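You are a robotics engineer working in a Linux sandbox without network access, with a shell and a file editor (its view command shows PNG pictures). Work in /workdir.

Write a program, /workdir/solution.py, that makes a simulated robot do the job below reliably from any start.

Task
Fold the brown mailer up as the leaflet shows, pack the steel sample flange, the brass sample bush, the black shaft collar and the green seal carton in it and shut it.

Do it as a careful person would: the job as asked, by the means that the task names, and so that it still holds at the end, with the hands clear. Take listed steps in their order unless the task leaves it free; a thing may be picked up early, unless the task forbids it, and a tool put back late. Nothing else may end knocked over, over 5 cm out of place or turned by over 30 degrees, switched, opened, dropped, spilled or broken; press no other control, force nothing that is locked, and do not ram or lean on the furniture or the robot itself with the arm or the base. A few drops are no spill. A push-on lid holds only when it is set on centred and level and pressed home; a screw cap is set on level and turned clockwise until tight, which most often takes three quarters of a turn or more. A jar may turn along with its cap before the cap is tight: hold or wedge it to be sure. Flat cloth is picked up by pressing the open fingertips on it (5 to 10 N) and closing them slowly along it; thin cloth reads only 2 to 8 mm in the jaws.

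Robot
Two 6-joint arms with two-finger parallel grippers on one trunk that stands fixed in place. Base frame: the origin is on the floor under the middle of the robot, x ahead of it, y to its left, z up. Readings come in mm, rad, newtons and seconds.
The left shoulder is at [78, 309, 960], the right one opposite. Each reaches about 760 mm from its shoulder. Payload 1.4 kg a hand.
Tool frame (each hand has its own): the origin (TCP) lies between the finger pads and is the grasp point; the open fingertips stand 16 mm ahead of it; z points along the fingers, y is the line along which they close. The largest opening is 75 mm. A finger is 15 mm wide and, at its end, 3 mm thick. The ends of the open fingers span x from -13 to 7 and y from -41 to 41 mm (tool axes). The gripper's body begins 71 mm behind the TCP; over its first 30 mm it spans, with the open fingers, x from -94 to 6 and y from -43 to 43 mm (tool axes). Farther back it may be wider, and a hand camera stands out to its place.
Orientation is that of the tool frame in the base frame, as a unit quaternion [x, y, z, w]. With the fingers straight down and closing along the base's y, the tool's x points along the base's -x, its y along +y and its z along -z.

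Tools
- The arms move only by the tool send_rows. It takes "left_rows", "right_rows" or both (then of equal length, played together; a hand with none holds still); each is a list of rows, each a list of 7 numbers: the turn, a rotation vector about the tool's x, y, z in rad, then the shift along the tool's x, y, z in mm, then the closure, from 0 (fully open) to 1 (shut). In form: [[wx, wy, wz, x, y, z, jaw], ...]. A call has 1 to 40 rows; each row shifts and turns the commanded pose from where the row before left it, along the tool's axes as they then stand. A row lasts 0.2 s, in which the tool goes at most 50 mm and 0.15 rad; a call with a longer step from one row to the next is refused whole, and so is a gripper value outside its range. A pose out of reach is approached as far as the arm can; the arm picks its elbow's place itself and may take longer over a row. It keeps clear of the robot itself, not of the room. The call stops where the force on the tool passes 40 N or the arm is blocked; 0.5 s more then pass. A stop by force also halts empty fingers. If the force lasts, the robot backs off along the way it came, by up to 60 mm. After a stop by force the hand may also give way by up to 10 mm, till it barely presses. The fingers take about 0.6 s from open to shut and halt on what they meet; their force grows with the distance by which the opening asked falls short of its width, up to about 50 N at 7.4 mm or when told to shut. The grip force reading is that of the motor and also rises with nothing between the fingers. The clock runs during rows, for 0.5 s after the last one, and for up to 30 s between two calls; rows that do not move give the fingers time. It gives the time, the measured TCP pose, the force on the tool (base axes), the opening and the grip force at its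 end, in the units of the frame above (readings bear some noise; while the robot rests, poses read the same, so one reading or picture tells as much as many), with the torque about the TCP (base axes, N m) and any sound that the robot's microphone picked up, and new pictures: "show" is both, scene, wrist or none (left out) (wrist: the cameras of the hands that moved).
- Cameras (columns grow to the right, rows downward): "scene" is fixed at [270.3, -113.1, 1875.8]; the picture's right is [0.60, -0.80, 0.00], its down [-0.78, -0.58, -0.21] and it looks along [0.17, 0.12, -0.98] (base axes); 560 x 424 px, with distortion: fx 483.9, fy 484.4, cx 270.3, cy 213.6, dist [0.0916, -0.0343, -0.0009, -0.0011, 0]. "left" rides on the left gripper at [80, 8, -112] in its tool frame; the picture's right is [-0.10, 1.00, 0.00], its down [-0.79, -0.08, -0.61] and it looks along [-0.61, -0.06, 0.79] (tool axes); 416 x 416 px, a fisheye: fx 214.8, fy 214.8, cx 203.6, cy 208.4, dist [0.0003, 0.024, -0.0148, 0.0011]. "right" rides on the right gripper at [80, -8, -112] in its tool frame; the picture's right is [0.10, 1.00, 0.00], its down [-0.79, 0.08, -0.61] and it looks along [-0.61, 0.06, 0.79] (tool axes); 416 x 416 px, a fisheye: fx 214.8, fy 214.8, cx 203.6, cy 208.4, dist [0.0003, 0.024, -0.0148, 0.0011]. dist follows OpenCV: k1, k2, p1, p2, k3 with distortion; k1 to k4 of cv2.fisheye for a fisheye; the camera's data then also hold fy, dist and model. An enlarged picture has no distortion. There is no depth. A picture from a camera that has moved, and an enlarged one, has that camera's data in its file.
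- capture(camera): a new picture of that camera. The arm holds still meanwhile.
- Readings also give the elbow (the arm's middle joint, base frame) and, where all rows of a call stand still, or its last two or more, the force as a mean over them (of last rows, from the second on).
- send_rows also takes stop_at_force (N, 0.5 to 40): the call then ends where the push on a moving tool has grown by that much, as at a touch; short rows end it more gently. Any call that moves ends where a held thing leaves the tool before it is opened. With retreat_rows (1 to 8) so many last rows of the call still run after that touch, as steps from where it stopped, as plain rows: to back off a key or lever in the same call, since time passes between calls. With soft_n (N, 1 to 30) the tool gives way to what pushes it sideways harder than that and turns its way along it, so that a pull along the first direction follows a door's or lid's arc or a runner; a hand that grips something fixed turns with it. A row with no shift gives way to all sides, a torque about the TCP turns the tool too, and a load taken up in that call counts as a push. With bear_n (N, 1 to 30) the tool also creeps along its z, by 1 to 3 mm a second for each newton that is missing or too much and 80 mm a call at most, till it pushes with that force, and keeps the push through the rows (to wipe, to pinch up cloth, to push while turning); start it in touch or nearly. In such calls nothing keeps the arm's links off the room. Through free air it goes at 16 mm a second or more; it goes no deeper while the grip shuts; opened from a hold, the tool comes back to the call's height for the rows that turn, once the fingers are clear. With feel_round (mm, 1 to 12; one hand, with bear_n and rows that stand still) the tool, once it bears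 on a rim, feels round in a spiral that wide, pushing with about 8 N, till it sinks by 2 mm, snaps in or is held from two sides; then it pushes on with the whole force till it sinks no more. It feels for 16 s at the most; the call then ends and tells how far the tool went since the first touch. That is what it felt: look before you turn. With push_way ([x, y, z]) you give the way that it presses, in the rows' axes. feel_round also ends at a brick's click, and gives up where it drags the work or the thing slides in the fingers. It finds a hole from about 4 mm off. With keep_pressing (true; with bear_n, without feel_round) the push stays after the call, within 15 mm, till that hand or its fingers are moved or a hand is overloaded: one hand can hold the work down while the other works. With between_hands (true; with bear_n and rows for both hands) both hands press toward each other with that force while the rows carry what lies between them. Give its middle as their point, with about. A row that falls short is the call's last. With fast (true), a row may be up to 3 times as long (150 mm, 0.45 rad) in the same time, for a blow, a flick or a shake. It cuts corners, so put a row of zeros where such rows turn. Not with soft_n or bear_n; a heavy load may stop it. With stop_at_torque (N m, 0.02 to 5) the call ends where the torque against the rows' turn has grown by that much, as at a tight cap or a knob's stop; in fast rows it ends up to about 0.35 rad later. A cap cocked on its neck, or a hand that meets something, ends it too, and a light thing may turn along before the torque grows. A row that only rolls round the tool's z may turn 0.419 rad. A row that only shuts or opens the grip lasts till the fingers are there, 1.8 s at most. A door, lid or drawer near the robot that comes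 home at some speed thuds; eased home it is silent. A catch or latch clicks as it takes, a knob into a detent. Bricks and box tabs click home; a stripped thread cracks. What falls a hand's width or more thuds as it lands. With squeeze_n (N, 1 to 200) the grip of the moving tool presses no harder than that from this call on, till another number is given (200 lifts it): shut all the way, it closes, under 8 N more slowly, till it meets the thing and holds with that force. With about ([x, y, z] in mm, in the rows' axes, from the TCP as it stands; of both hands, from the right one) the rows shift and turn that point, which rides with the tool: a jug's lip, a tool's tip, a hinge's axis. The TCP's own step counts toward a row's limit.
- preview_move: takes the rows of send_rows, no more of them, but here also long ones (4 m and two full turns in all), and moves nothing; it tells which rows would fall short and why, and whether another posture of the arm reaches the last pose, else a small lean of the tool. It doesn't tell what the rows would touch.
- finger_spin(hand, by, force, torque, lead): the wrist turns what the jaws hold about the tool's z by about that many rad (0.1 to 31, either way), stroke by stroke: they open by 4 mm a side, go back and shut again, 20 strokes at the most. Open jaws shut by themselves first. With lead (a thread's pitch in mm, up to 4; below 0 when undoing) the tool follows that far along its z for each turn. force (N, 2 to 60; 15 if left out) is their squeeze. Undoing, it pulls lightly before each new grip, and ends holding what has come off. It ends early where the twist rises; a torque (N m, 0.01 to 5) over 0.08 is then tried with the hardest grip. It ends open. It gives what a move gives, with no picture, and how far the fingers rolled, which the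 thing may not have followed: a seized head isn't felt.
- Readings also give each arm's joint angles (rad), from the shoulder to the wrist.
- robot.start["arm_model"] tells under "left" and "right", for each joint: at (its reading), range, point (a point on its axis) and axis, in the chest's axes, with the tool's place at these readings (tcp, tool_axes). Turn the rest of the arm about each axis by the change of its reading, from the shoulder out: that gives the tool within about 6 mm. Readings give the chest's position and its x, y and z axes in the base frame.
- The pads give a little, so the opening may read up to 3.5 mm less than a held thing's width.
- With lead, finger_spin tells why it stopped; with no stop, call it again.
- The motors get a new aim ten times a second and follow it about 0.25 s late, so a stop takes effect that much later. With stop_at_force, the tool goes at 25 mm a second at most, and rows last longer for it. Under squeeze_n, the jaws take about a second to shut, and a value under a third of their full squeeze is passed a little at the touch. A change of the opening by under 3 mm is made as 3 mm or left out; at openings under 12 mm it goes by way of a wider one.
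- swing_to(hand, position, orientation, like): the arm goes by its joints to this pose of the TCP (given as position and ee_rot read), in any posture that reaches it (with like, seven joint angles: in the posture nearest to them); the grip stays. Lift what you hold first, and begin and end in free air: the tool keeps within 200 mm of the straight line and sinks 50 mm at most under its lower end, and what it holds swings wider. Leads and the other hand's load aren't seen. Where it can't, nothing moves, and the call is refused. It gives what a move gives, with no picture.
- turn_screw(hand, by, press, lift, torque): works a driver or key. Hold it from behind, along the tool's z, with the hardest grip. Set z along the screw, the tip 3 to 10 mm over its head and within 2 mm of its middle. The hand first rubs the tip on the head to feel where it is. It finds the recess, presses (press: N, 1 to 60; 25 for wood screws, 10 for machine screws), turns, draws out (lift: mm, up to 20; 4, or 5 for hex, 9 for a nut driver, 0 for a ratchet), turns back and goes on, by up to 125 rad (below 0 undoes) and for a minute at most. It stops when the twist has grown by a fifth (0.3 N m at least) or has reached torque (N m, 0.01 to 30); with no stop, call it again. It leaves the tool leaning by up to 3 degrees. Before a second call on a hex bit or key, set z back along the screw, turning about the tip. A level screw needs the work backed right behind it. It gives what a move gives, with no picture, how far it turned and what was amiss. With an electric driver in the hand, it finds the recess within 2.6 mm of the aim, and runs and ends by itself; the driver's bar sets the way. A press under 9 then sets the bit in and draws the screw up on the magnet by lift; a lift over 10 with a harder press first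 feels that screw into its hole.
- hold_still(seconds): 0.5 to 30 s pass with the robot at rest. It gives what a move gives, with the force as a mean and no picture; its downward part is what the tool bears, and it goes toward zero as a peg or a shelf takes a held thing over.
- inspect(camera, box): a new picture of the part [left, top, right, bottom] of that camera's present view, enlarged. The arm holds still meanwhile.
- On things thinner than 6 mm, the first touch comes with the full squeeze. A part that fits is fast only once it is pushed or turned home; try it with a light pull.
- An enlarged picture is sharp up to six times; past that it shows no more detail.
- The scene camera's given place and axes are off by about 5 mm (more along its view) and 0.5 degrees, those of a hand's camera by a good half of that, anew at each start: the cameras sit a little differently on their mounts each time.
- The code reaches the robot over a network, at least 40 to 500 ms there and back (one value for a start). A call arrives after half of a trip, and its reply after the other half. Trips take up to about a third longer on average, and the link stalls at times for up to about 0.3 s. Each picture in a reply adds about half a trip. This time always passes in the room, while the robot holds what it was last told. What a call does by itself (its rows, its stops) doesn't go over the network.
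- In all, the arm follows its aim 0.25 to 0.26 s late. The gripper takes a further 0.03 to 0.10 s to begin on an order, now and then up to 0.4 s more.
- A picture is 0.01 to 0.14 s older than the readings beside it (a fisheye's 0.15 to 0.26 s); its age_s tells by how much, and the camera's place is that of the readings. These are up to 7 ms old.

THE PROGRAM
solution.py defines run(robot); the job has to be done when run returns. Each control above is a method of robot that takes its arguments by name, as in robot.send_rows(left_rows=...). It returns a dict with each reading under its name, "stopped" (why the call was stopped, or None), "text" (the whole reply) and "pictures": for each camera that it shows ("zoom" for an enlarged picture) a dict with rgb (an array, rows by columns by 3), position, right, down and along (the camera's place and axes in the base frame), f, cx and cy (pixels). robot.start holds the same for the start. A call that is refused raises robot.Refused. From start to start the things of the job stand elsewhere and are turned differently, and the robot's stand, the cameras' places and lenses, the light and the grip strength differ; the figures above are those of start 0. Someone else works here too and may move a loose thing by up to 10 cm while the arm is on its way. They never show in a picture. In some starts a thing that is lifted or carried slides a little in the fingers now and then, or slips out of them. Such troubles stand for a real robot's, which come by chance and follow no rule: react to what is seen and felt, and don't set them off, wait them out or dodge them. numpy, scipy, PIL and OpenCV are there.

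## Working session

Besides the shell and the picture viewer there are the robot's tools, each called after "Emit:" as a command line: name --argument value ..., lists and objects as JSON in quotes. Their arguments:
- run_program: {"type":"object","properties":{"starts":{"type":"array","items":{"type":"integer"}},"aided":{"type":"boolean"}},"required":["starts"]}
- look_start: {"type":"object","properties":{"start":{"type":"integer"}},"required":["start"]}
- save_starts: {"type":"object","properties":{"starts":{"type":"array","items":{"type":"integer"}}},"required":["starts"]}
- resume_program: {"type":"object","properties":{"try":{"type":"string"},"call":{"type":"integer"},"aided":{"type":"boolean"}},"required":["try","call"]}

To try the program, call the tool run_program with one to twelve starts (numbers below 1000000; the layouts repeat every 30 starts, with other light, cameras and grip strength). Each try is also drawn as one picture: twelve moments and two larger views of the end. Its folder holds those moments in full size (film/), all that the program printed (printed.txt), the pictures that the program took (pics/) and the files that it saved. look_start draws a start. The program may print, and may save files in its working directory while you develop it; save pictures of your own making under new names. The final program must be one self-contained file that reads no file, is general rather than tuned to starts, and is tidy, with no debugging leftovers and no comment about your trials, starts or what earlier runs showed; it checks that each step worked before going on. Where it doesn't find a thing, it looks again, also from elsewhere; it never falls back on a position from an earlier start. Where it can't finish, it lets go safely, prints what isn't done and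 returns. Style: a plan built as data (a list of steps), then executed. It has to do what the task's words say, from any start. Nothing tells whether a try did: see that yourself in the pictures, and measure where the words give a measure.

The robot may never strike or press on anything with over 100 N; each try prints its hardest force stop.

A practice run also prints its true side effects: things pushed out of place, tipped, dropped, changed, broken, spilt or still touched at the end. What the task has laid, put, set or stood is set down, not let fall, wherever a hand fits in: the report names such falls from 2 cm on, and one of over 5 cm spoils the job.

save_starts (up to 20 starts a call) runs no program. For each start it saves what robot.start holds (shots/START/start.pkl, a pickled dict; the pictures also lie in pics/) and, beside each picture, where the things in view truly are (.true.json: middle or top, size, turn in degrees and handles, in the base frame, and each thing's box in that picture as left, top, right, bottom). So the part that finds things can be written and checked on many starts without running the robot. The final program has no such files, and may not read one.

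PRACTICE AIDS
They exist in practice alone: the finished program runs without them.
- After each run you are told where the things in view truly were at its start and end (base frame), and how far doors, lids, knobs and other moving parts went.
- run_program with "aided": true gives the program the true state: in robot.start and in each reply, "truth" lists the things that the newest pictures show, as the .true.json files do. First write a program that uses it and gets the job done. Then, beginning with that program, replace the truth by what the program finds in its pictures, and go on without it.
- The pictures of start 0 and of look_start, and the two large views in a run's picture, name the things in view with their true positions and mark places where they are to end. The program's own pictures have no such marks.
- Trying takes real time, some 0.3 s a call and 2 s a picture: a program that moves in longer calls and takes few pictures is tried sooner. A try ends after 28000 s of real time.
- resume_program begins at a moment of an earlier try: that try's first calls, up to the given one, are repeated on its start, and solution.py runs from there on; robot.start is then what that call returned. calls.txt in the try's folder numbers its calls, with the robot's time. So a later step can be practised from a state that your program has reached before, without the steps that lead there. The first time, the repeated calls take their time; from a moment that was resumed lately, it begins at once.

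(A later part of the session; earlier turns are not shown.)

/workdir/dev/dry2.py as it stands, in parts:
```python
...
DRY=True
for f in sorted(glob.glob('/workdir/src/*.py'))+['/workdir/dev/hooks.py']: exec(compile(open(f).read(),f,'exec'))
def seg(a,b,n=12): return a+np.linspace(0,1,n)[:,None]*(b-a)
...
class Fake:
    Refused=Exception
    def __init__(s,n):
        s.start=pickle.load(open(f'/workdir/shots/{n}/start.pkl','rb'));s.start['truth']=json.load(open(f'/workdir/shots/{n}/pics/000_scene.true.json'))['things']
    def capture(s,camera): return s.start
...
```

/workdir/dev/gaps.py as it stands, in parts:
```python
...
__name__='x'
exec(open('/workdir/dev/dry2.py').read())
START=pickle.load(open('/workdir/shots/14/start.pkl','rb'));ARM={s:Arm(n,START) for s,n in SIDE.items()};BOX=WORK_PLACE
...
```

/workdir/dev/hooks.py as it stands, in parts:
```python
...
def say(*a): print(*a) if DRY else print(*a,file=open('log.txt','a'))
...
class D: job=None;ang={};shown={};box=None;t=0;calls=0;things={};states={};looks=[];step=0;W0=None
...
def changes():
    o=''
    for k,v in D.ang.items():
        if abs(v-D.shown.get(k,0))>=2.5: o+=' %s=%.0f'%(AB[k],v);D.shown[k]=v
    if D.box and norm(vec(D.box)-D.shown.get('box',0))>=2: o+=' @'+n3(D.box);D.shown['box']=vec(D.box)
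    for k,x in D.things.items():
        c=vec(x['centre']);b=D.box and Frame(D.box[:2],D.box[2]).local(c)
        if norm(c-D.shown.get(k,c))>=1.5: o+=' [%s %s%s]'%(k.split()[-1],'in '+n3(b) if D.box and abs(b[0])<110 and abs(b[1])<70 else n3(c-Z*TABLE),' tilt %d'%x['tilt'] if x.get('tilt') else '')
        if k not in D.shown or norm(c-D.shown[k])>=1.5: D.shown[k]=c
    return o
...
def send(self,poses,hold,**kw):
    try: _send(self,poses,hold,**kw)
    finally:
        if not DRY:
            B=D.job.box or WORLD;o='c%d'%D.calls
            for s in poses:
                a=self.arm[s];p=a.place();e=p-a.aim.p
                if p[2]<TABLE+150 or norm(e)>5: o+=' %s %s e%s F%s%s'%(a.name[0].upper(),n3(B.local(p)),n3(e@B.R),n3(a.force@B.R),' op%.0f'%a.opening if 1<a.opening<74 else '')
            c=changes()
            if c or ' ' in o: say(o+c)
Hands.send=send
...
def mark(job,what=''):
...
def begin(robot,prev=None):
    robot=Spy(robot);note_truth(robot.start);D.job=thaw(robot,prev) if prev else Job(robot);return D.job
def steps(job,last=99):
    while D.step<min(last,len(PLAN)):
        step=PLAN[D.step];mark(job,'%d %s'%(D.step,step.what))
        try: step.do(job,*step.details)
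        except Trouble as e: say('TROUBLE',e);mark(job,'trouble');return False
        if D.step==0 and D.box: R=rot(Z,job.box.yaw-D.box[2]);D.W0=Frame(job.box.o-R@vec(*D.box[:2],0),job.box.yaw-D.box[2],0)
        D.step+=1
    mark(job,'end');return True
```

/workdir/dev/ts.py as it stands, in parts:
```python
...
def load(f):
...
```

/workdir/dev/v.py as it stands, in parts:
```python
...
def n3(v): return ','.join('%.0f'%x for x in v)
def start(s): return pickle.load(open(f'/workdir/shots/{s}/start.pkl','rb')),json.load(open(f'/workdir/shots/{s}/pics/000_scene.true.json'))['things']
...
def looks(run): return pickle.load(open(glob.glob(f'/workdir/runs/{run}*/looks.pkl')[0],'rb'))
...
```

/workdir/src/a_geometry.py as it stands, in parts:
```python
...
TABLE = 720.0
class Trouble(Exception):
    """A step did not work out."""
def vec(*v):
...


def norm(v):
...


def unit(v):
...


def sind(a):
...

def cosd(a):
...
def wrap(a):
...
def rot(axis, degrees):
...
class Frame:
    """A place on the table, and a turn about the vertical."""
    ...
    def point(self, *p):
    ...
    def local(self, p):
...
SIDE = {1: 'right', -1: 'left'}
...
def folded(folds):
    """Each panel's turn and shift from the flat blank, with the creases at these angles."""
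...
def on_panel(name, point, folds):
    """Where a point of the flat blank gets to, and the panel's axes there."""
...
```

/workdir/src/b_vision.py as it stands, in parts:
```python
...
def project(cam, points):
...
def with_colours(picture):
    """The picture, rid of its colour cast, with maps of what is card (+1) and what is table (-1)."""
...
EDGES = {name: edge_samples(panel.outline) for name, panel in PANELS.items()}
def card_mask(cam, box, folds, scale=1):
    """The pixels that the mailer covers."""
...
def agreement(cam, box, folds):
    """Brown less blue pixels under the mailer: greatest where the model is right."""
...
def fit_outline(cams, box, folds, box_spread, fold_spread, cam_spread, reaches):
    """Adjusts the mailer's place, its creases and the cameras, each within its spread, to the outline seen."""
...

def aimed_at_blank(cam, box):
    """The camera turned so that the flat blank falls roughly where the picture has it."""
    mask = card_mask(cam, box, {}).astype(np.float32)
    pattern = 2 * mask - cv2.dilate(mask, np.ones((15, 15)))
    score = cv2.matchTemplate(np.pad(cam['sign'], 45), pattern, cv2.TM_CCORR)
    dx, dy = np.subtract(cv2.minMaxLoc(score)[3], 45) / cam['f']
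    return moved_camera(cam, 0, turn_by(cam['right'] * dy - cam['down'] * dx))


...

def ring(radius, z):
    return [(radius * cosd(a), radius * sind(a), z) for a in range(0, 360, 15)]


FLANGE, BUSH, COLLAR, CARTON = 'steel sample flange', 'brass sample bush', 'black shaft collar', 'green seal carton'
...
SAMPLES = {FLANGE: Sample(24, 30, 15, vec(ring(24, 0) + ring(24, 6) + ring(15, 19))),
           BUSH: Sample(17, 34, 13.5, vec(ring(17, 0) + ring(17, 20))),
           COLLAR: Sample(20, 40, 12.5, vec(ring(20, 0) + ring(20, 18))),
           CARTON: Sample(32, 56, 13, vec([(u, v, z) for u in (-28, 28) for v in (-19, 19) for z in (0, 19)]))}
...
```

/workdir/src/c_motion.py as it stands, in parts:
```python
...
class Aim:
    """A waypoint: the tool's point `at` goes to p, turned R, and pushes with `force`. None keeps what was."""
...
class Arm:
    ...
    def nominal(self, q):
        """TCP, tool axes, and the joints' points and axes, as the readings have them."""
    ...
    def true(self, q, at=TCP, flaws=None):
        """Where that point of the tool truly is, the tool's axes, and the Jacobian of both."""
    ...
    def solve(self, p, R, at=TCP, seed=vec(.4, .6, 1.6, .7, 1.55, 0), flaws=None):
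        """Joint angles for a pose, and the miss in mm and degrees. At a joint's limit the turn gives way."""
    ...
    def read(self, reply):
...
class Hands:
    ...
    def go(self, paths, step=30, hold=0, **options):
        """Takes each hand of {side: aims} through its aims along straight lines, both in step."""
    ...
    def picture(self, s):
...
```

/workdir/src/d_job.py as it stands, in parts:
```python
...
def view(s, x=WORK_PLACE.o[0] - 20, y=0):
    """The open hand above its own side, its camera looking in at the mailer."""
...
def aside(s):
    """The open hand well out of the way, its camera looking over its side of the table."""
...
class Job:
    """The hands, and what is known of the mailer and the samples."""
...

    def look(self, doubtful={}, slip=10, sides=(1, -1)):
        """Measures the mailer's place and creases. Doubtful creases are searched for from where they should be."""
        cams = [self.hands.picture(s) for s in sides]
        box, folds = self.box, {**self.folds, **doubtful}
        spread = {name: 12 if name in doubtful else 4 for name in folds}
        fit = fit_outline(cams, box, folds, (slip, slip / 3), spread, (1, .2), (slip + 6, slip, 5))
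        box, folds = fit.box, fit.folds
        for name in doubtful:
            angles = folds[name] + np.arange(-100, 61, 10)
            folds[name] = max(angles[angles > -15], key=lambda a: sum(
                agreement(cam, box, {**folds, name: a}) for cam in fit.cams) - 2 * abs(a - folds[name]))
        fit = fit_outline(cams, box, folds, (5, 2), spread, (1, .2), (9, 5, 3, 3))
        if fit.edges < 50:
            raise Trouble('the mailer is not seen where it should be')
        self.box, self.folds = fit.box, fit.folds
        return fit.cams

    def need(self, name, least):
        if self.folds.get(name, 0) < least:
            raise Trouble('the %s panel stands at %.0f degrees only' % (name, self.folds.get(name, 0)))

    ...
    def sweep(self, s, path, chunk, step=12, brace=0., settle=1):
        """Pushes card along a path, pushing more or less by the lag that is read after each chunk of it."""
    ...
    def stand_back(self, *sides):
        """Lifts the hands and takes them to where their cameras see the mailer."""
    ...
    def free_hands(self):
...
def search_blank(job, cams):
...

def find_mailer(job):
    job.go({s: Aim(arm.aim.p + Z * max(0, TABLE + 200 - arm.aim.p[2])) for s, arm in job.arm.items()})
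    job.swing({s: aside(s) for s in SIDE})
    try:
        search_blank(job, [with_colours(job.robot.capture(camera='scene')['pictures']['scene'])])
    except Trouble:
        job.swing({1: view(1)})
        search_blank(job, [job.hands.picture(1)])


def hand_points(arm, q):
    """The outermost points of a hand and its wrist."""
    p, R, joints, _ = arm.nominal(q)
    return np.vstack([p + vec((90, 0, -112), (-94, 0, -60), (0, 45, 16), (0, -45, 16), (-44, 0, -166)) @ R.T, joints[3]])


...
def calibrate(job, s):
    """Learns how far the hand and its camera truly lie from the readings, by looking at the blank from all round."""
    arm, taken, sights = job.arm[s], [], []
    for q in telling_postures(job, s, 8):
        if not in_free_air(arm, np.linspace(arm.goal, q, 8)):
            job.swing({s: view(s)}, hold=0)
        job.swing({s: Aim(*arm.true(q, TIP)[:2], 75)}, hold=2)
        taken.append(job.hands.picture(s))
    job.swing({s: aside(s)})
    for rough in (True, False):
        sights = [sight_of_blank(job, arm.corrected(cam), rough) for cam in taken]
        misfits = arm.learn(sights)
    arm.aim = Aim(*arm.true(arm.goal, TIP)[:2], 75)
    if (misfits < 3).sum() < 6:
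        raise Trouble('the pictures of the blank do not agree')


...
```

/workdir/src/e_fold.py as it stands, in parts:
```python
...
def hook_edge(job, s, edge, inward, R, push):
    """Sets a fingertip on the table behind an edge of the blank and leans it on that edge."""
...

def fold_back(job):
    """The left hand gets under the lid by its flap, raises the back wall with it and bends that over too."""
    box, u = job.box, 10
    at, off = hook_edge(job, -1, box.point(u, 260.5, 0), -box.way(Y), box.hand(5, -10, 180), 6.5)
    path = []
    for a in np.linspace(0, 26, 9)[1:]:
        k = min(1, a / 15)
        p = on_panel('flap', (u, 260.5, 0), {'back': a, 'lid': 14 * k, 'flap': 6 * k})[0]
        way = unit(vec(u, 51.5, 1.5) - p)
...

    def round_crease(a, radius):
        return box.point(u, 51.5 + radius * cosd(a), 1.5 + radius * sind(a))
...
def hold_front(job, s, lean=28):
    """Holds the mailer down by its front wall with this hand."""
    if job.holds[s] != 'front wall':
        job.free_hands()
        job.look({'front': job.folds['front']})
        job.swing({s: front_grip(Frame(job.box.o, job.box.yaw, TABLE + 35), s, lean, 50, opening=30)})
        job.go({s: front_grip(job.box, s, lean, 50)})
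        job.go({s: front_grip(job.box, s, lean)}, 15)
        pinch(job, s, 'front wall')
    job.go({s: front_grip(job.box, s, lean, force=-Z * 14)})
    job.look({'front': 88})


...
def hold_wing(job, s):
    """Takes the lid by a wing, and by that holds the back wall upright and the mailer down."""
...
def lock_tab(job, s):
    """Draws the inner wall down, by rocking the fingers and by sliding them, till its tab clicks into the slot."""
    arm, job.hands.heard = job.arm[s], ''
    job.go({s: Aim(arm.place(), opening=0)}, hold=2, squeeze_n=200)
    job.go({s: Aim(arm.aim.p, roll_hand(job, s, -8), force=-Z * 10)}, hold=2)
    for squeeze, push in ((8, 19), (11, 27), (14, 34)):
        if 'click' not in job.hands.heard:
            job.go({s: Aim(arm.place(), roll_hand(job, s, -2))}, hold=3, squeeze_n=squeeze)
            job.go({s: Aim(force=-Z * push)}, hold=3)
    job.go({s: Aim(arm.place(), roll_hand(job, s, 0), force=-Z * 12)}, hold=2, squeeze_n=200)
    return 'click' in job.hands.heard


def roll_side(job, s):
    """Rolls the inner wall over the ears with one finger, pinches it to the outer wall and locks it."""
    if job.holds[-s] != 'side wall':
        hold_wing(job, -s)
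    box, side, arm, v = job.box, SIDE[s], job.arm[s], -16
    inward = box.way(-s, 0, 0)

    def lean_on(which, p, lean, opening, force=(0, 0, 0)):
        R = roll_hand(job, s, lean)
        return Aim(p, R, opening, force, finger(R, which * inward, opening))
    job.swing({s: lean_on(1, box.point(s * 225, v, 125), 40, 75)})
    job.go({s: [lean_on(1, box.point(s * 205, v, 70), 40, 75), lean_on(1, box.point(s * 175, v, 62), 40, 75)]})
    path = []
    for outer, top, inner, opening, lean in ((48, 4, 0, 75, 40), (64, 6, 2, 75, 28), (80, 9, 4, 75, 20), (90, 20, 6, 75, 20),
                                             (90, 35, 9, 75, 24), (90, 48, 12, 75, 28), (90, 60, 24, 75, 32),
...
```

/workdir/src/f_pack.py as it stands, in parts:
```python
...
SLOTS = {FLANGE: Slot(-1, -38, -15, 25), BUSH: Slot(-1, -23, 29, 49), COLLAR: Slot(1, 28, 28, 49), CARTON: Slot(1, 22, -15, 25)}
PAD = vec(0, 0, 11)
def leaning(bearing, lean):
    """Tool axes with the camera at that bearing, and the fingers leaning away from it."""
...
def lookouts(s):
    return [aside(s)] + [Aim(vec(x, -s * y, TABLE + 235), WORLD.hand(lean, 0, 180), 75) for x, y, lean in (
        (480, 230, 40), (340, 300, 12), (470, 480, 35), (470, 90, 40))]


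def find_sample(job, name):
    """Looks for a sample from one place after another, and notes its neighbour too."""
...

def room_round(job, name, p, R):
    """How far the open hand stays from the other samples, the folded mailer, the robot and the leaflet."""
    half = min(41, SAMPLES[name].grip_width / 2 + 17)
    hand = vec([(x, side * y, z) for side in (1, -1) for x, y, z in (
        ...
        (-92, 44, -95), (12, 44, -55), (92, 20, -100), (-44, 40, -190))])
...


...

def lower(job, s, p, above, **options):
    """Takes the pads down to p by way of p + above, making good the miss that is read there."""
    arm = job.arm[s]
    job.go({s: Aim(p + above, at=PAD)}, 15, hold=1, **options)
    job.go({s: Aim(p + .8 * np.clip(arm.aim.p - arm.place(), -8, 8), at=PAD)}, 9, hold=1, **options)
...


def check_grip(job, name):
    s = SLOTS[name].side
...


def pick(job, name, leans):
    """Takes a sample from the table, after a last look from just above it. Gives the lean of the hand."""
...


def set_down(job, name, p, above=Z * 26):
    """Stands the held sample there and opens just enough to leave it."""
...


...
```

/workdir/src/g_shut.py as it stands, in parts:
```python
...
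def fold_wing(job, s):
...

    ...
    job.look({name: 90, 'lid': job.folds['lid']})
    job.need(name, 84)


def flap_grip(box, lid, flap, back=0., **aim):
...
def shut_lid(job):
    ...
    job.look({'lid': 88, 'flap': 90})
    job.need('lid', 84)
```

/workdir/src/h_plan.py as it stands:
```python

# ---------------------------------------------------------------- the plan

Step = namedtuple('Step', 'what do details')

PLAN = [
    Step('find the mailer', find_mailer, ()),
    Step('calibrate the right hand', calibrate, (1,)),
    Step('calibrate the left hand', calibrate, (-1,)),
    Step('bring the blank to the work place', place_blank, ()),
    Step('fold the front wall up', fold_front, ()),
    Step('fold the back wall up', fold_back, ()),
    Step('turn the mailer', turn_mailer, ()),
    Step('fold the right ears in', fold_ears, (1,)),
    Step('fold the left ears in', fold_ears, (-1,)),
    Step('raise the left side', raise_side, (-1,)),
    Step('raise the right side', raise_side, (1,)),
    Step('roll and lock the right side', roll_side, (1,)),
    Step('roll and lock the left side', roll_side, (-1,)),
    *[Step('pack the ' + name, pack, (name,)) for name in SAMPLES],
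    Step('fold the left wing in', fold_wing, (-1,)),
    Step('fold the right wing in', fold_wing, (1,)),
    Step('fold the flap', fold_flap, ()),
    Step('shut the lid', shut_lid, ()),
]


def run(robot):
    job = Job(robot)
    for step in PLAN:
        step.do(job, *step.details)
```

View /tmp/a.png

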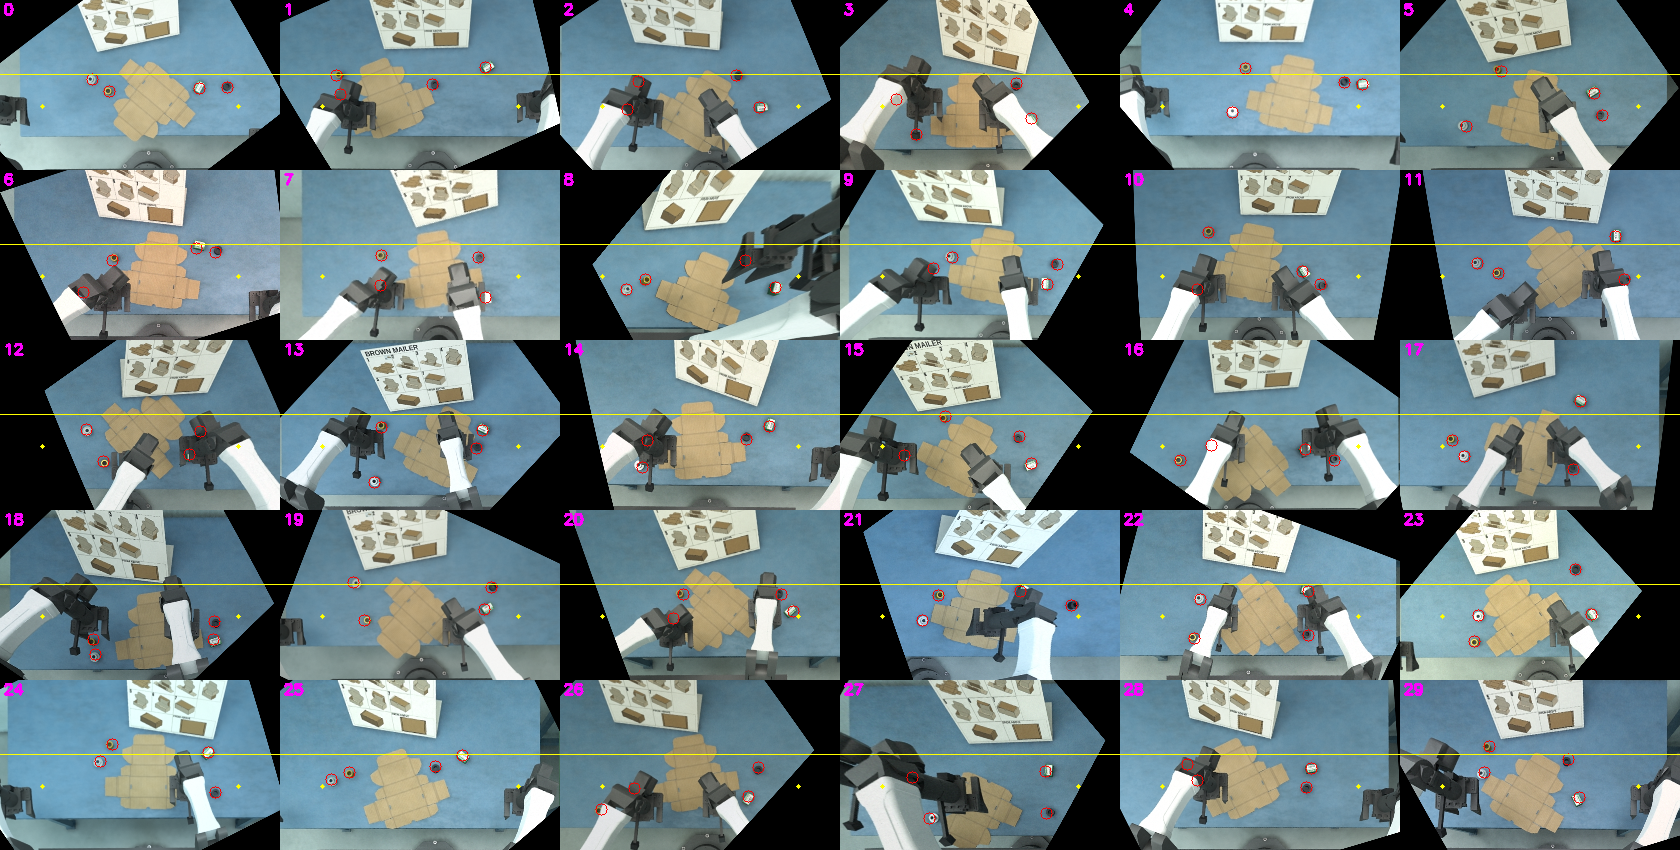

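```bash
cd /workdir && cat > /tmp/t.py <<'E'
exec(open('/workdir/dev/v.py').read())
for run in ('044','045','046','047','048','049','051','052','054','055'):
    o=[]
    for L in looks(run):
        c,cams,before,doubt,ang,tb,res=L;box=Frame(*res[:2]);cs=list(map(with_colours,cams))
        m=[c['sign'][card_mask(c,box,res[2])>0] for c in cs]
        o.append('%d:%s'%(L[0],'/'.join('%.0f,%.0f'%(100*np.mean(x<0),100*np.mean(x>0)) if len(x) else '-' for x in m)))
    print(run,*o)
E
python3 /tmp/t.py
```

```text
044 67:1,96/1,97 81:1,89/0,90
045 81:1,74/0,90
046 86:1,88/1,97 96:1,88/1,95 111:1,89/0,86 120:1,86/0,93 123:1,86/0,92 139:1,83/0,89
047 123:1,86/0,92 141:0,93/0,93 147:1,93/1,91 154:0,94/1,91 173:0,93/1,91 176:0,92/1,91 187:0,88/1,86
048 176:0,92/1,91 187:0,89/1,89 193:1,93/1,91 200:1,91/0,87 211:1,89/0,84 217:1,91/1,90 223:1,85/1,86
049 217:1,91/1,90 223:1,84/1,84 243:0,69/1,82
051 266:2,73/0,66 284:2,71/3,77
052 284:4,72/3,58 319:3,64/0,79 342:0,76/3,77
054 376:6,65/4,67 383:1,88/4,66 394:1,87/4,63 407:1,87/4,64 413:5,68/5,66 420:7,59/1,84 431:7,57/1,84 444:5,61/1,83 450:6,67/6,68 461:8,73/5,75 465:8,73/7,76 486:2,87/2,90
055 465:9,70/6,76 488:2,92/2,94
```

```bash
cd /workdir && python3 - <<'E'
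s=open('src/b_vision.py').read()
s=s.replace('''def ring(radius, z):''','''def better_place(cams, box, folds):
    """A place within 14 cm where the mailer, so folded, would cover clearly more brown and less blue; or None."""
    points = np.vstack([(.85 * EDGES[name][0][::2] + .15 * EDGES[name][0].mean(0)) @ R.T + t
                        for name, (R, t) in folded(folds).items()])
    shifts = vec([(x, y, 0) for x in range(-140, 141, 10) for y in range(-140, 141, 10)])
    options = []
    for turn in range(-32, 33, 8):
        where = Frame(box.o, box.yaw + turn).point(points) + shifts[:, None]
        score = np.mean([cv2.remap(c['sign'], project(c, where).astype(np.float32), None, cv2.INTER_NEAREST)
                         for c in cams], (0, 2))
        score[len(shifts) // 2] += .1 * (turn == 0)
        options.append((score.max(), turn, score.argmax()))
    _, turn, i = max(options)
    return Frame(box.o + shifts[i], box.yaw + turn) if turn or shifts[i].any() else None


def ring(radius, z):''')
open('src/b_vision.py','w').write(s)
E
cat > /tmp/t.py <<'E'
exec(open('/workdir/dev/v.py').read())
rng=np.random.default_rng(0)
for run in ('044','046','047','048','049','052','054','055'):
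    o=[]
    for L in looks(run)[::2]:
        c,cams,before,doubt,ang,tb,res=L;box=Frame(*res[:2]);cs=list(map(with_colours,cams))
        t=time.time();b=better_place(cs,box,res[2]);t=time.time()-t
        a=rng.uniform(0,360);d=rng.uniform(20,100);b2=better_place(cs,Frame(box.o+d*vec(cosd(a),sind(a),0),box.yaw+rng.uniform(-15,15)),res[2])
        o.append('%d:%s|%.0f>%s'%(c,b and n3(b.o-box.o),d,b2 and '%.0f,%.0f'%(norm(b2.o-box.o),b2.yaw-box.yaw)))
    print(run,*o,round(t,1))
E
python3 /tmp/t.py
```

```text
044 67:None|42>3,2 0.2
046 86:None|85>6,-4 111:None|78>2,1 123:None|85>132,-31 0.2
047 123:None|23>5,-1 147:None|89>0,1 173:None|54>4,2 187:None|74>104,36 0.2
048 176:None|51>132,47 193:None|75>4,-3 211:None|51>137,-43 223:None|62>16,-6 0.2
049 217:None|91>2,-3 243:None|66>9,3 0.2
052 284:None|47>4,-3 342:None|38>10,4 0.2
054 376:None|87>6,1 394:None|90>6,3 413:None|32>4,-1 431:None|38>3,3 450:None|36>0,-4 465:None|44>2,-3 0.2
055 465:None|95>1,4 0.2
```

```bash
cd /workdir && python3 - <<'E'
s=open('src/b_vision.py').read()
a=s.index("    options = []\n    for turn in range(-32");b=s.index("def ring(radius")
s=s[:a]+'''    options = []
    for turn in range(-32, 33, 8):
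        where = Frame(box.o, box.yaw + turn).point(points) + shifts[:, None]
        score = np.mean([cv2.remap(c['sign'], project(c, where).astype(np.float32), None, cv2.INTER_NEAREST)
                         for c in cams], (0, 2))
        options += [Frame(box.o + shifts[i], box.yaw + turn) for i in score.argsort()[-4:]]
    covered = [sum(agreement(cam, place, folds) for cam in cams) for place in options + [box]]
    return options[int(np.argmax(covered[:-1]))] if max(covered) > 1.1 * covered[-1] + 100 else None


'''+s[b:]
open('src/b_vision.py','w').write(s)
E
python3 /tmp/t.py
```

```text
044 67:None|42>3,2 0.4
046 86:None|85>6,-4 111:None|78>2,1 123:None|85>4,1 0.4
047 123:None|23>5,-1 147:None|89>0,1 173:None|54>4,2 187:None|74>3,-4 0.4
048 176:None|51>4,-1 193:None|75>4,-3 211:None|51>13,-3 223:None|62>1,2 0.4
049 217:None|91>2,-3 243:None|66>2,3 0.4
052 284:None|47>4,-3 342:None|38>4,4 0.4
054 376:None|87>6,1 394:None|90>4,3 413:None|32>4,-1 431:None|38>3,3 450:None|36>0,4 465:None|44>2,-3 0.4
055 465:None|95>1,4 0.4
```

```bash
cd /workdir && python3 - <<'E'
def sub(f,*pairs):
    s=open(f).read()
    for a,b in pairs:
        if isinstance(a,tuple): i=s.index(a[0]);j=s.index(a[1],i) if a[1] else len(s);s=s[:i]+b+s[j:]
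        else: assert s.count(a)==1,(f,a,s.count(a));s=s.replace(a,b)
    open(f,'w').write(s)
open('dev/ed.py','w').write('''def sub(f,*pairs):
    f='/workdir/'+f;s=open(f).read()
    for a,b in pairs:
        if isinstance(a,tuple): i=s.index(a[0]);j=s.index(a[1],i) if a[1] else len(s);s=s[:i]+b+s[j:]
        else: assert s.count(a)==1,(f,a,s.count(a));s=s.replace(a,b)
    open(f,'w').write(s)
''')
sub('src/b_vision.py',("def aimed_at_blank(",'''def fit_mailer(cams, box, folds, doubtful, slip):
    """Fits the mailer's place and creases, first searching widely for the angles of the doubtful ones."""
    spread = {name: 12 if name in doubtful else 4 for name in folds}
    fit = fit_outline(cams, box, folds, (slip, slip / 3), spread, (1, .2), (slip + 6, slip, 5))
    box, folds = fit.box, fit.folds
    for name in doubtful:
        angles = folds[name] + np.arange(-100, 61, 10)
        folds[name] = max(angles[angles > -15], key=lambda a: sum(
            agreement(cam, box, {**folds, name: a}) for cam in fit.cams) - 2 * abs(a - folds[name]))
    return fit_outline(cams, box, folds, (5, 2), spread, (1, .2), (9, 5, 3, 3))


def aimed_at_blank('''))
sub('src/d_job.py',(("    def look(","    def need("),'''    def look(self, doubtful={}, slip=10):
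        """Measures the mailer's place and creases. Doubtful creases are given with the angles they should have."""
        cams, folds = [self.hands.picture(s) for s in SIDE], {**self.folds, **doubtful}
        fit = fit_mailer(cams, self.box, folds, doubtful, slip)
        elsewhere = better_place(cams, fit.box, folds)
        if elsewhere:
            other = fit_mailer(cams, elsewhere, folds, doubtful, 10)
            fit = max(fit, other, key=lambda f: f.edges)
        if fit.edges < 50:
            raise Trouble('the mailer is not seen where it should be')
        self.box, self.folds = fit.box, fit.folds
        return fit.cams

'''),
(("def find_mailer(","def hand_points("),'''def see_blank(job):
    """Finds the blank with the scene camera or, failing that, with the right hand's."""
    try:
        search_blank(job, [with_colours(job.robot.capture(camera='scene')['pictures']['scene'])])
    except Trouble:
        job.swing({1: view(1)})
        search_blank(job, [job.hands.picture(1)])
        job.swing({1: aside(1)})


def find_mailer(job):
    job.go({s: Aim(arm.aim.p + Z * max(0, TABLE + 200 - arm.aim.p[2])) for s, arm in job.arm.items()})
    job.swing({s: aside(s) for s in SIDE})
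    see_blank(job)


'''),
("""    job.swing({s: aside(s)})
    for rough in (True, False):
""","""    job.swing({s: aside(s)})
    before = job.box
    see_blank(job)
    if norm(job.box.o - before.o) > 6 or abs(wrap(job.box.yaw - before.yaw)) > 2:
        raise Trouble('the blank has been moved')
    job.box, arm.flaws = before, np.zeros(15)
    for rough in (True, False):
"""),
("""    p, R, joints, _ = arm.nominal(q)
    return np.vstack([p + vec((90, 0, -112), (-94, 0, -60), (0, 45, 16), (0, -45, 16), (-44, 0, -166)) @ R.T, joints[3]])
""","""    p, R, joints, _ = arm.nominal(q)
    return np.vstack([p + vec((90, 0, -112), (-94, 0, -60), (0, 45, 16), (0, -45, 16), (-44, 0, -166)) @ R.T, joints[3]])
"""))
sub('src/e_fold.py',(("def fold_back(","    def round_crease("),'''def lift_lid(job, u):
    """Hooks the flap's edge and lifts it, which leaves the lid standing a little off the table."""
    box = job.box
    at, off = hook_edge(job, -1, box.point(u, 260.5, 0), -box.way(Y), box.hand(5, -10, 180), 6.5)
    path = []
    for a in np.linspace(0, 26, 9)[1:]:
        k = min(1, a / 15)
        p = on_panel('flap', (u, 260.5, 0), {'back': a, 'lid': 14 * k, 'flap': 6 * k})[0]
        way = unit(vec(u, 51.5, 1.5) - p)
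        path.append((Aim(box.point(p) + off, force=box.way(way) * 6.5, at=at), box.way(np.cross(way, X)), 1.2 * k))
    job.sweep(-1, path, 4, brace=.5, settle=0)
    p = job.arm[-1].place()
    job.go({-1: [Aim(p, at=at), Aim(p + box.way(0, 70, 10), at=at)]}, 20)
    job.go({-1: Aim(box.point(u, 300, 70), box.hand(11, -55, 180), 0)})
    job.look({'back': 3, 'lid': 12, 'flap': 0})


def fold_back(job):
    """The left hand gets under the lid by its flap, raises the back wall with it and bends that over too."""
    u, tries = 10, 0
    while on_panel('flap', (0, 260, 0), job.folds)[0][2] < 18:
        if tries == 3:
            raise Trouble('the lid does not come off the table')
        lift_lid(job, u)
        tries += 1
    box = job.box
    job.go({-1: Aim(box.point(u, 300, 70), box.hand(11, -55, 180), 0)})

'''),
("    if job.holds[s] != 'front wall':\n        job.free_hands()","    if job.holds[s] != 'front wall' or job.arm[s].opening < .8:\n        job.free_hands()"),
("    arm, job.hands.heard = job.arm[s], ''\n","    arm = job.arm[s]\n"),
("""    if job.holds[-s] != 'side wall':
        hold_wing(job, -s)
    box, side, arm, v = job.box, SIDE[s], job.arm[s], -16
    inward = box.way(-s, 0, 0)
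""","""    side, arm, v = SIDE[s], job.arm[s], -16
    if job.folds[side + ' outer'] > 84:
        return
    if job.holds[-s] != 'side wall':
        hold_wing(job, -s)
    box, inward, job.hands.heard = job.box, job.box.way(-s, 0, 0), ''
"""))
sub('src/f_pack.py',(("def room_round(","def lower("),'''def room_round(job, name, q):
    """How far the open hand stays, in that posture, from the other samples, the mailer, the robot and the leaflet."""
    arm, half = job.arm[SLOTS[name].side], min(41, SAMPLES[name].grip_width / 2 + 17)
    hand = vec([(x, side * y, z) for side in (1, -1) for x, y, z in (
        (6, half, 16), (-6, half, 16), (-23, half + 3, -5), (8, half + 3, -10), (-42, 44, -26), (-92, 44, -50),
        (-92, 44, -95), (12, 44, -55), (92, 20, -100), (-44, 40, -190))])
    p, R, _ = arm.true(q)
    wrist = p + R @ (-44, 0, -166)
    motor = wrist + 120 * unit(arm.nominal(q)[2][4] + arm.flaws[6:9] - wrist)
    points = np.vstack([p + hand @ R.T, motor])
    gaps = [points[:, 0].min() - 195, max(620, p[0] + 45) - (points[:, 0] - .2 * (points[:, 2] - TABLE)).max()]
    for other, place in job.samples.items():
        if other != name and other not in job.packed:
            u, v, z = place.local(points).T
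            gaps.append(np.maximum(np.hypot(u, v) - SAMPLES[other].radius, z - 22).min())
    if job.folds.get('back', 0) > 45:
        gaps.append((np.abs(job.box.local(points)) - (135, 60, 215)).max(1).min())
    return min(gaps)


def choose_grip(job, name, leans):
    """The bearing and lean with which the hand best reaches a sample, or None."""
    s, place = SLOTS[name].side, job.samples[name]
    arm, p, options = job.arm[s], place.point(0, 0, SAMPLES[name].grip_height), []
    for lean in leans:
        for bearing in place.yaw + np.arange(90, 450, 180 if name == CARTON else 15):
            R, swing = leaning(bearing, lean), s * wrap(bearing - 180)
            if -85 < swing < 140:
                q, miss, tilt = map(vec, zip(*[arm.solve(p + Z * up, R, PAD) for up in (0, 80)]))
                slack, room = np.minimum(q - arm.range[:, 0], arm.range[:, 1] - q).min(), room_round(job, name, q[0])
                if (miss + tilt).max() < 1 and slack > .14 and room > 0:
                    options.append((min(room, 20) + 30 * min(slack, .4) - abs(swing - 15) / 20 - abs(lean - 25) / 10,
                                    180 + s * swing, lean))
    return max(options)[1:] if options else None


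'''),
(("def lower(","def check_grip("),'''def lower(job, s, p, above, short=8, **options):
    """Takes the pads down to p by way of p + above, making good the miss that is read there."""
    arm = job.arm[s]
    job.go({s: Aim(p + above, at=PAD)}, 15, hold=1, **options)
    job.go({s: Aim(p + .8 * np.clip(arm.aim.p - arm.place(), -8, 8), at=PAD)}, 9, hold=1, **options)
    if arm.place()[2] > p[2] + short:
        job.go({s: Aim(p + above + Z * 55, at=PAD)}, **options)
        raise Trouble('something is under the hand')
    if arm.place()[2] > p[2] + 6:
        job.go({s: Aim(arm.place(), at=PAD)}, **options)


'''),
(("def set_down(",None),'''def set_down(job, name, p, above=Z * 26, short=12):
    """Stands the held sample there and opens just enough to leave it."""
    s = SLOTS[name].side
    check_grip(job, name)
    lower(job, s, p + Z * (SAMPLES[name].grip_height - 1.5), above, short, carrying=True)
    check_grip(job, name)
    job.go({s: Aim(opening=SAMPLES[name].grip_width + 8, at=PAD)}, hold=2, squeeze_n=200)
    job.holds[s] = None


def put_aside(job, name):
    """Puts the held sample where it is out of the way and easy to reach."""
    s = SLOTS[name].side
    aim, others = job.arm[s].aim, [p.o for other, p in job.samples.items() if other != name and other not in job.packed]
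    spot = max((vec(x, -s * 460, TABLE) for x in (480, 390, 570)), key=lambda p: min([85] + [norm(p - o) for o in others]))
    R = leaning(180 + s * 25, np.degrees(np.arccos(-aim.R[2, 2])))
    job.go({s: Aim(vec(*spot[:2], max(aim.p[2], TABLE + 48)), R, at=PAD)}, 25, carrying=True)
    set_down(job, name, spot)
    job.go({s: Aim(job.arm[s].aim.p + Z * 70, at=PAD)})
    job.samples[name] = Frame(spot, 90 + s * 25)


def set_aside(job, name):
    pick(job, name, (10, 20, 30, 40, 47))
    put_aside(job, name)


def clear_side(job, s):
    """Moves this side's samples out of reach of the blank and of the hands that will fold it."""
    names = [name for name in SAMPLES if SLOTS[name].side == s]
    outline = job.box.point(np.vstack([edges[0] for edges in EDGES.values()]))
    clear = max(350, (-s * outline[:, 1]).max() + 15)
    job.swing({-s: aside(-s)}, hold=0)
    for name in names:
        find_sample(job, name)
    for name in sorted(names, key=lambda n: choose_grip(job, n, (10, 25, 40)) is None):
        if -s * job.samples[name].o[1] < clear + SAMPLES[name].radius:
            set_aside(job, name)


def pack(job, name):
    """Takes a sample over the side wall and stands it in its place, coming from in front of the lid."""
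    s, u, v, lean = SLOTS[name]
    job.free_hands()
    job.look({'lid': job.folds['lid']})
    job.swing({-s: view(-s, y=s * 90)}, hold=0)
    find_sample(job, name)
    if (np.abs(job.box.local(job.samples[name].o)[:2]) < (85, 50)).all():
        return job.packed.add(name)
    if choose_grip(job, name, [lean]) is None:
        set_aside(job, name)
    pick(job, name, [lean])
    box, R, slant = job.box, leaning(job.box.yaw - 90, lean), job.box.way(0, -lean / 5, 25)
    job.go({s: [Aim(box.point(s * 200, -10, 52), R, at=PAD), Aim(box.point(s * 165, -10, 92), at=PAD),
                Aim(box.point(u, v - lean / 2.5, 92), at=PAD)]}, 25, hold=1, carrying=True)
    job.look({'lid': job.folds['lid']})
    set_down(job, name, job.box.point(u, v, 3), slant, 24)
    job.packed.add(name)
    p = job.arm[s].aim.p
    job.go({s: [Aim(p + slant, at=PAD), Aim(p + 2 * slant + Z * 40, at=PAD)]}, 15)
    job.go({s: Aim(box.point(s * 110, -20, 150), at=PAD)})
    job.stand_back(s)
'''),
("""        (480, 230, 40), (340, 300, 12), (470, 480, 35), (470, 90, 40))]""","""        (480, 230, 40), (340, 300, 12), (470, 480, 35), (470, 90, 40))]"""))
sub('src/g_shut.py',("job.need('lid', 84)","job.need('lid', 80)"),("""    job.need(name, 84)
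""","""    job.need(name, 84)
    job.folds[name] = 94
"""))
open('src/h_plan.py','w').write('''

# ---------------------------------------------------------------- the plan

# After a failure the creases named are measured anew, and the plan is taken up so many steps back.
Step = namedtuple('Step', 'what do details creases back', defaults=[(), (), 0])
ATTEMPTS = 4


def of_side(s, *parts):
    return [SIDE[s] + ' ' + part for part in parts]


PLAN = [
    Step('find the mailer', find_mailer),
    Step('calibrate the right hand', calibrate, [1], back=1),
    Step('calibrate the left hand', calibrate, [-1], back=2),
    Step('clear the right of the table', clear_side, [1]),
    Step('clear the left of the table', clear_side, [-1]),
    Step('bring the blank to the work place', place_blank),
    Step('fold the front wall up', fold_front, [], ['front']),
    Step('fold the back wall up', fold_back, [], ['front', 'back', 'lid'], back=1),
    Step('turn the mailer', turn_mailer, [], ['front', 'back']),
    Step('fold the right ears in', fold_ears, [1], ['back'] + of_side(1, 'back ear', 'front ear')),
    Step('fold the left ears in', fold_ears, [-1], ['back'] + of_side(-1, 'back ear', 'front ear')),
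    Step('raise the left side', raise_side, [-1], ['back', 'left outer']),
    Step('raise the right side', raise_side, [1], ['back', 'right outer']),
    Step('roll and lock the right side', roll_side, [1], ['back'] + of_side(1, 'outer', 'top', 'inner')),
    Step('roll and lock the left side', roll_side, [-1], of_side(-1, 'outer', 'top', 'inner')),
    *[Step('pack the ' + name, pack, [name]) for name in SAMPLES],
    Step('fold the left wing in', fold_wing, [-1], ['lid', 'left wing']),
    Step('fold the right wing in', fold_wing, [1], ['lid', 'right wing']),
    Step('fold the flap', fold_flap, [], ['lid', 'flap']),
    Step('shut the lid', shut_lid, [], ['lid', 'flap']),
]


def recover(job, step):
    """Puts down what is carried, lets go of the mailer and sees how it stands."""
    for s, name in job.holds.items():
        if name in SAMPLES and is_held(job, name):
            put_aside(job, name)
    job.free_hands()
    if step.creases:
        job.look({name: job.folds.get(name, 0) for name in step.creases})


def attempt(job, what, do, *details):
    try:
        do(job, *details)
        return True
    except (Trouble, job.robot.Refused) as trouble:
        print('Could not %s: %s.' % (what, trouble))
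        return False


def carry_out(job, i=0):
    failures = [0] * len(PLAN)
    while i < len(PLAN):
        step = PLAN[i]
        if attempt(job, step.what, step.do, *step.details):
            i += 1
            continue
        failures[i] += 1
        if not any(attempt(job, 'stand clear', recover, step) for _ in range(2)) or failures[i] == ATTEMPTS:
            return print('Not done: %s.' % '; '.join(step.what for step in PLAN[i:]))
        i -= step.back
    print('The mailer is folded, packed and shut.')


def run(robot):
    carry_out(Job(robot))
''')
sub('src/f_pack.py',(("def check_grip(","def pick("),'''def is_held(job, name):
    return abs(job.arm[SLOTS[name].side].opening + 1 - SAMPLES[name].grip_width) < 5


def check_grip(job, name):
    job.holds[SLOTS[name].side] = name if is_held(job, name) else None
    if not is_held(job, name):
        raise Trouble('the %s is not in the fingers' % name)


'''))
sub('dev/hooks.py',(("def steps(",None),'''_attempt=attempt
def attempt(job,what,do,*details):
    names=[s.what for s in PLAN]
    if what in names:
        D.step=names.index(what)
        if D.step>=D.last: mark(job,'%d stop'%D.step);raise Enough()
    mark(job,'%d %s'%(D.step,what))
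    def logged(job,*a):
        try: do(job,*a)
        except Exception as e: say('TROUBLE',repr(e)[:200]);D.troubles+=1;raise
    ok=_attempt(job,what,logged,*details)
    if D.troubles>D.most: mark(job,'enough');raise Enough()
    if what==names[0] and D.box: R=rot(Z,job.box.yaw-D.box[2]);D.W0=Frame(job.box.o-R@vec(*D.box[:2],0),job.box.yaw-D.box[2],0)
    return ok
class Enough(Exception): pass
def steps(job,last=99,most=5):
    D.last,D.most,D.troubles=last,most,0
    try: carry_out(job,D.step);mark(job,'end')
    except Enough: pass
'''),
("""            if c or ' ' in o: say(o+c)""","""            if c or ' ' in o: say(o+c)"""),
("""        if norm(c-D.shown.get(k,c))>=1.5: o+=""","""        if k in D.job.packed and norm(c-D.shown.get(k,c))<40: D.shown[k]=c;continue
        if norm(c-D.shown.get(k,c))>=1.5: o+="""))
sub('dev/dry2.py',("    Refused=Exception\n","    Refused=KeyboardInterrupt\n"),
("s.start['truth']=json.load(open(f'/workdir/shots/{n}/pics/000_scene.true.json'))['things']","s.start['truth']=[x for c in ('left','right','scene') for x in json.load(open(f'/workdir/shots/{n}/pics/000_{c}.true.json'))['things']]"))
E
python3 dev/dry2.py dev/u1.py 14 2>&1 | tail -60
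```

```text
== c0 t0 0 find the mailer
  rl attempt:50/find_mailer:107 g385 h99 t237 x168..454 j0.08 l0 m99  
  ~rl attempt:50/find_mailer:108 g410 h99 t220 x176..490 j0.15 l0 m99  
== c1 t0 1 calibrate the right hand
  ~r attempt:50/calibrate:154 g429 h99 t81 x234..555 j0.55 l7 m99  
== c2 t0 2 calibrate the left hand
  ~l attempt:50/calibrate:154 g262 h99 t78 x235..615 j0.11 l0 m99  
== c3 t0 3 clear the right of the table
  ~r set_aside:137/pick:97 g581 h99 t84 x366..632 j0.50 l0 m99  
  r set_aside:137/pick:105 g602 h99 t61 x489..632 j0.55 l0 m99  
  r pick:106/lower:71 g604 h99 t40 x488..632 j0.55 l0 m99  
  r pick:106/lower:72 g608 h99 t14 x488..632 j0.55 l0 m99  
  r set_aside:137/pick:107 g611 h99 t14 x488..631 j0.55 l0 m99  
  r set_aside:137/pick:109 g604 h99 t27 x491..632 j0.55 l0 m99  
== c3 t0 4 clear the left of the table
== c3 t0 5 bring the blank to the work place
== c3 t0 6 fold the front wall up
== c3 t0 7 fold the back wall up
== c3 t0 8 turn the mailer
  l attempt:50/turn_mailer:160 g162 h99 t74 x186..386 j0.74 l0 m99  
  l attempt:50/turn_mailer:169 g206 h99 t31 x204..427 j0.90 l0 m-1  
== c3 t0 9 fold the right ears in
== c3 t0 10 fold the left ears in
== c3 t0 11 raise the left side
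== c3 t0 12 raise the right side
== c3 t0 13 roll and lock the right side
== c3 t0 14 roll and lock the left side
  l roll_side:318/lock_tab:276 g31 h9 t29 x216..434 j0.94 l0 m22  
== c3 t0 15 pack the steel sample flange
== c3 t0 16 pack the brass sample bush
== c3 t0 17 pack the black shaft collar
== c3 t0 18 pack the green seal carton
== c3 t0 19 fold the left wing in
== c3 t0 20 fold the right wing in
== c3 t0 21 fold the flap
== c3 t0 22 shut the lid
  ~rl shut_lid:103/stand_back:78 g130 h54 t140 x267..544 j0.46 l0 m99 l.lid:-1 l.fl:-1 l.lw:3 
The mailer is folded, packed and shut.
== c3 t0 end
```

```bash
cd /workdir && cat > dev/u3.py <<'E'
def run(robot):
    steps(begin(robot),6)
E
time (seq 0 29 | xargs -P2 -I{} sh -c 'python3 dev/dry2.py dev/u3.py {} > /tmp/dry_{}.txt 2>&1'); python3 - <<'E'
import re
for s in range(30):
    L=open(f'/tmp/dry_{s}.txt').read().split('\n');o=[];W={}
    for l in L:
        if 'TROUBLE' in l or 'Error' in l: o.append(l[:90])
        m=re.search(r'/(\w+):\d+ g(-?\d+) h(-?\d+) t(-?\d+) x(\d+)\.\.(\d+) j(-?[\d.]+) l(\d+)',l)
        if m and m.group(1)!='find_mailer':
            g,h,t,x0,x1,j,le=map(float,m.groups()[1:]);k={'lower':'pick'}.get(m.group(1),m.group(1))
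            for c,v,bad in(('g',g,g<35),('h',h,h<12),('x',x0,x0<185),('X',-x1,x1>660),('j',j,j<.1),('l',-le,le>1 and '~' not in l),('t',t,'~' in l and t<35)):
                if bad: W[k+' '+c]=min(W.get(k+' '+c,999),v)
    print(s,*o,*['%s%g'%(k,abs(v) if k[-1] in 'Xl' else v) for k,v in W.items()],sep=' | ')
E
```

```text
0 | calibrate x180
1 | calibrate j0.06 | calibrate x180 | pick X722 | put_aside X690
2 | pick X665
3
4 | calibrate x180 | calibrate j0.05 | pick X700 | put_aside X677
5 | pick X686 | put_aside X664
6 | calibrate x178
7 | calibrate x180
8
9 | calibrate x180
10 | pick X726 | put_aside X704 | drag x158
11 | TROUBLE Trouble('the green seal carton cannot be reached') | TROUBLE Trouble('the green seal carton cannot be reached') | TROUBLE Trouble('the green seal carton cannot be reached') | TROUBLE Trouble('the green seal carton cannot be reached') | calibrate x180
12 | drag x155
13 | calibrate x178
14
15 | calibrate x178
16
17 | pick X738 | put_aside X708
18
19 | pick X673
20 | calibrate x180 | drag x184
21 | pick X663
22
23 | calibrate x180 | pick X737 | put_aside X722
24 | pick X722 | put_aside X702 | drag x154
25 | calibrate x178 | pick X686
26 | drag x154
27
28 | calibrate x180
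29 | pick X704 | put_aside X683
real	1m53.822s
user	3m36.218s
sys	0m1.677s
```

```bash
cd /workdir && grep calibrate /tmp/dry_1.txt /tmp/dry_6.txt | head; cat > /tmp/t.py <<'E'
exec(open('/workdir/dev/v.py').read())
st,tr=start(11)
class Rb: start=st
job=Job(Rb)
for x in tr:
    if x['name'] in SAMPLES: job.samples[x['name']]=Frame(x['centre'],x['yaw']);print(x['name'],x['centre'],x['yaw'])
arm=job.arm[1];pl=job.samples[CARTON]
for b in pl.yaw+np.arange(90,450,90):
    for lean in (10,20,30,40,47):
        R=leaning(b,lean);q,m,t=arm.solve(pl.point(0,0,13),R,PAD);q2,m2,t2=arm.solve(pl.point(0,0,93),R,PAD)
        print(round(b%360),lean,'%.1f %.1f'%(m+t,m2+t2),'%.2f %.2f'%tuple(np.minimum(q-arm.range[:,0],arm.range[:,1]-q).min() for q in (q,q2)),round(room_round(job,CARTON,q)))
E
python3 /tmp/t.py
```

```text
/tmp/dry_1.txt:== c1 t0 1 calibrate the right hand
/tmp/dry_1.txt:  ~r attempt:50/calibrate:154 g341 h99 t146 x276..617 j0.06 l0 m99  
/tmp/dry_1.txt:  ~r attempt:50/calibrate:153 g342 h99 t153 x314..599 j0.09 l0 m99  
/tmp/dry_1.txt:  ~r attempt:50/calibrate:154 g355 h99 t87 x358..616 j0.72 l5 m99  
/tmp/dry_1.txt:== c2 t0 2 calibrate the left hand
/tmp/dry_1.txt:  ~l attempt:50/calibrate:154 g353 h99 t97 x180..417 j0.49 l0 m99  
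/tmp/dry_1.txt:  ~l attempt:50/calibrate:154 g343 h99 t90 x203..652 j0.15 l0 m99  
/tmp/dry_1.txt:  ~l attempt:50/calibrate:154 g484 h99 t125 x390..650 j0.14 l0 m99  
/tmp/dry_1.txt:  ~l attempt:50/calibrate:154 g401 h99 t92 x371..629 j0.15 l6 m99  
/tmp/dry_6.txt:== c1 t0 1 calibrate the right hand
steel sample flange [533.0, 315.0, 729.0] 157.0
brass sample bush [483.0, 210.0, 730.0] 140.0
black shaft collar [455.0, -424.0, 729.0] 147.0
green seal carton [669.0, -376.0, 729.0] -179.0
271 10 41.6 61.2 0.17 0.08 1
271 20 60.8 59.3 0.31 0.27 -11
271 30 66.5 64.9 0.29 0.20 -10
271 40 64.0 69.1 0.30 0.20 2
271 47 75.0 74.0 0.25 0.23 -3
1 10 139.2 112.0 0.05 0.05 -33
1 20 147.5 114.3 0.05 0.05 -37
1 30 141.2 103.5 0.05 0.05 -30
1 40 144.4 127.0 0.05 0.05 -26
1 47 147.2 128.4 0.05 0.05 -25
91 10 55.6 61.3 0.05 0.05 -10
91 20 51.3 57.9 0.07 0.05 -11
91 30 41.1 53.8 0.15 0.09 -5
91 40 47.8 37.9 0.35 0.17 -14
91 47 47.8 51.3 0.35 0.30 -16
181 10 50.8 61.9 0.43 0.37 -10
181 20 24.9 23.2 0.05 0.47 0
181 30 0.0 0.0 0.58 0.31 12
181 40 0.0 0.0 0.90 1.03 30
181 47 0.0 0.0 0.96 1.13 31
```

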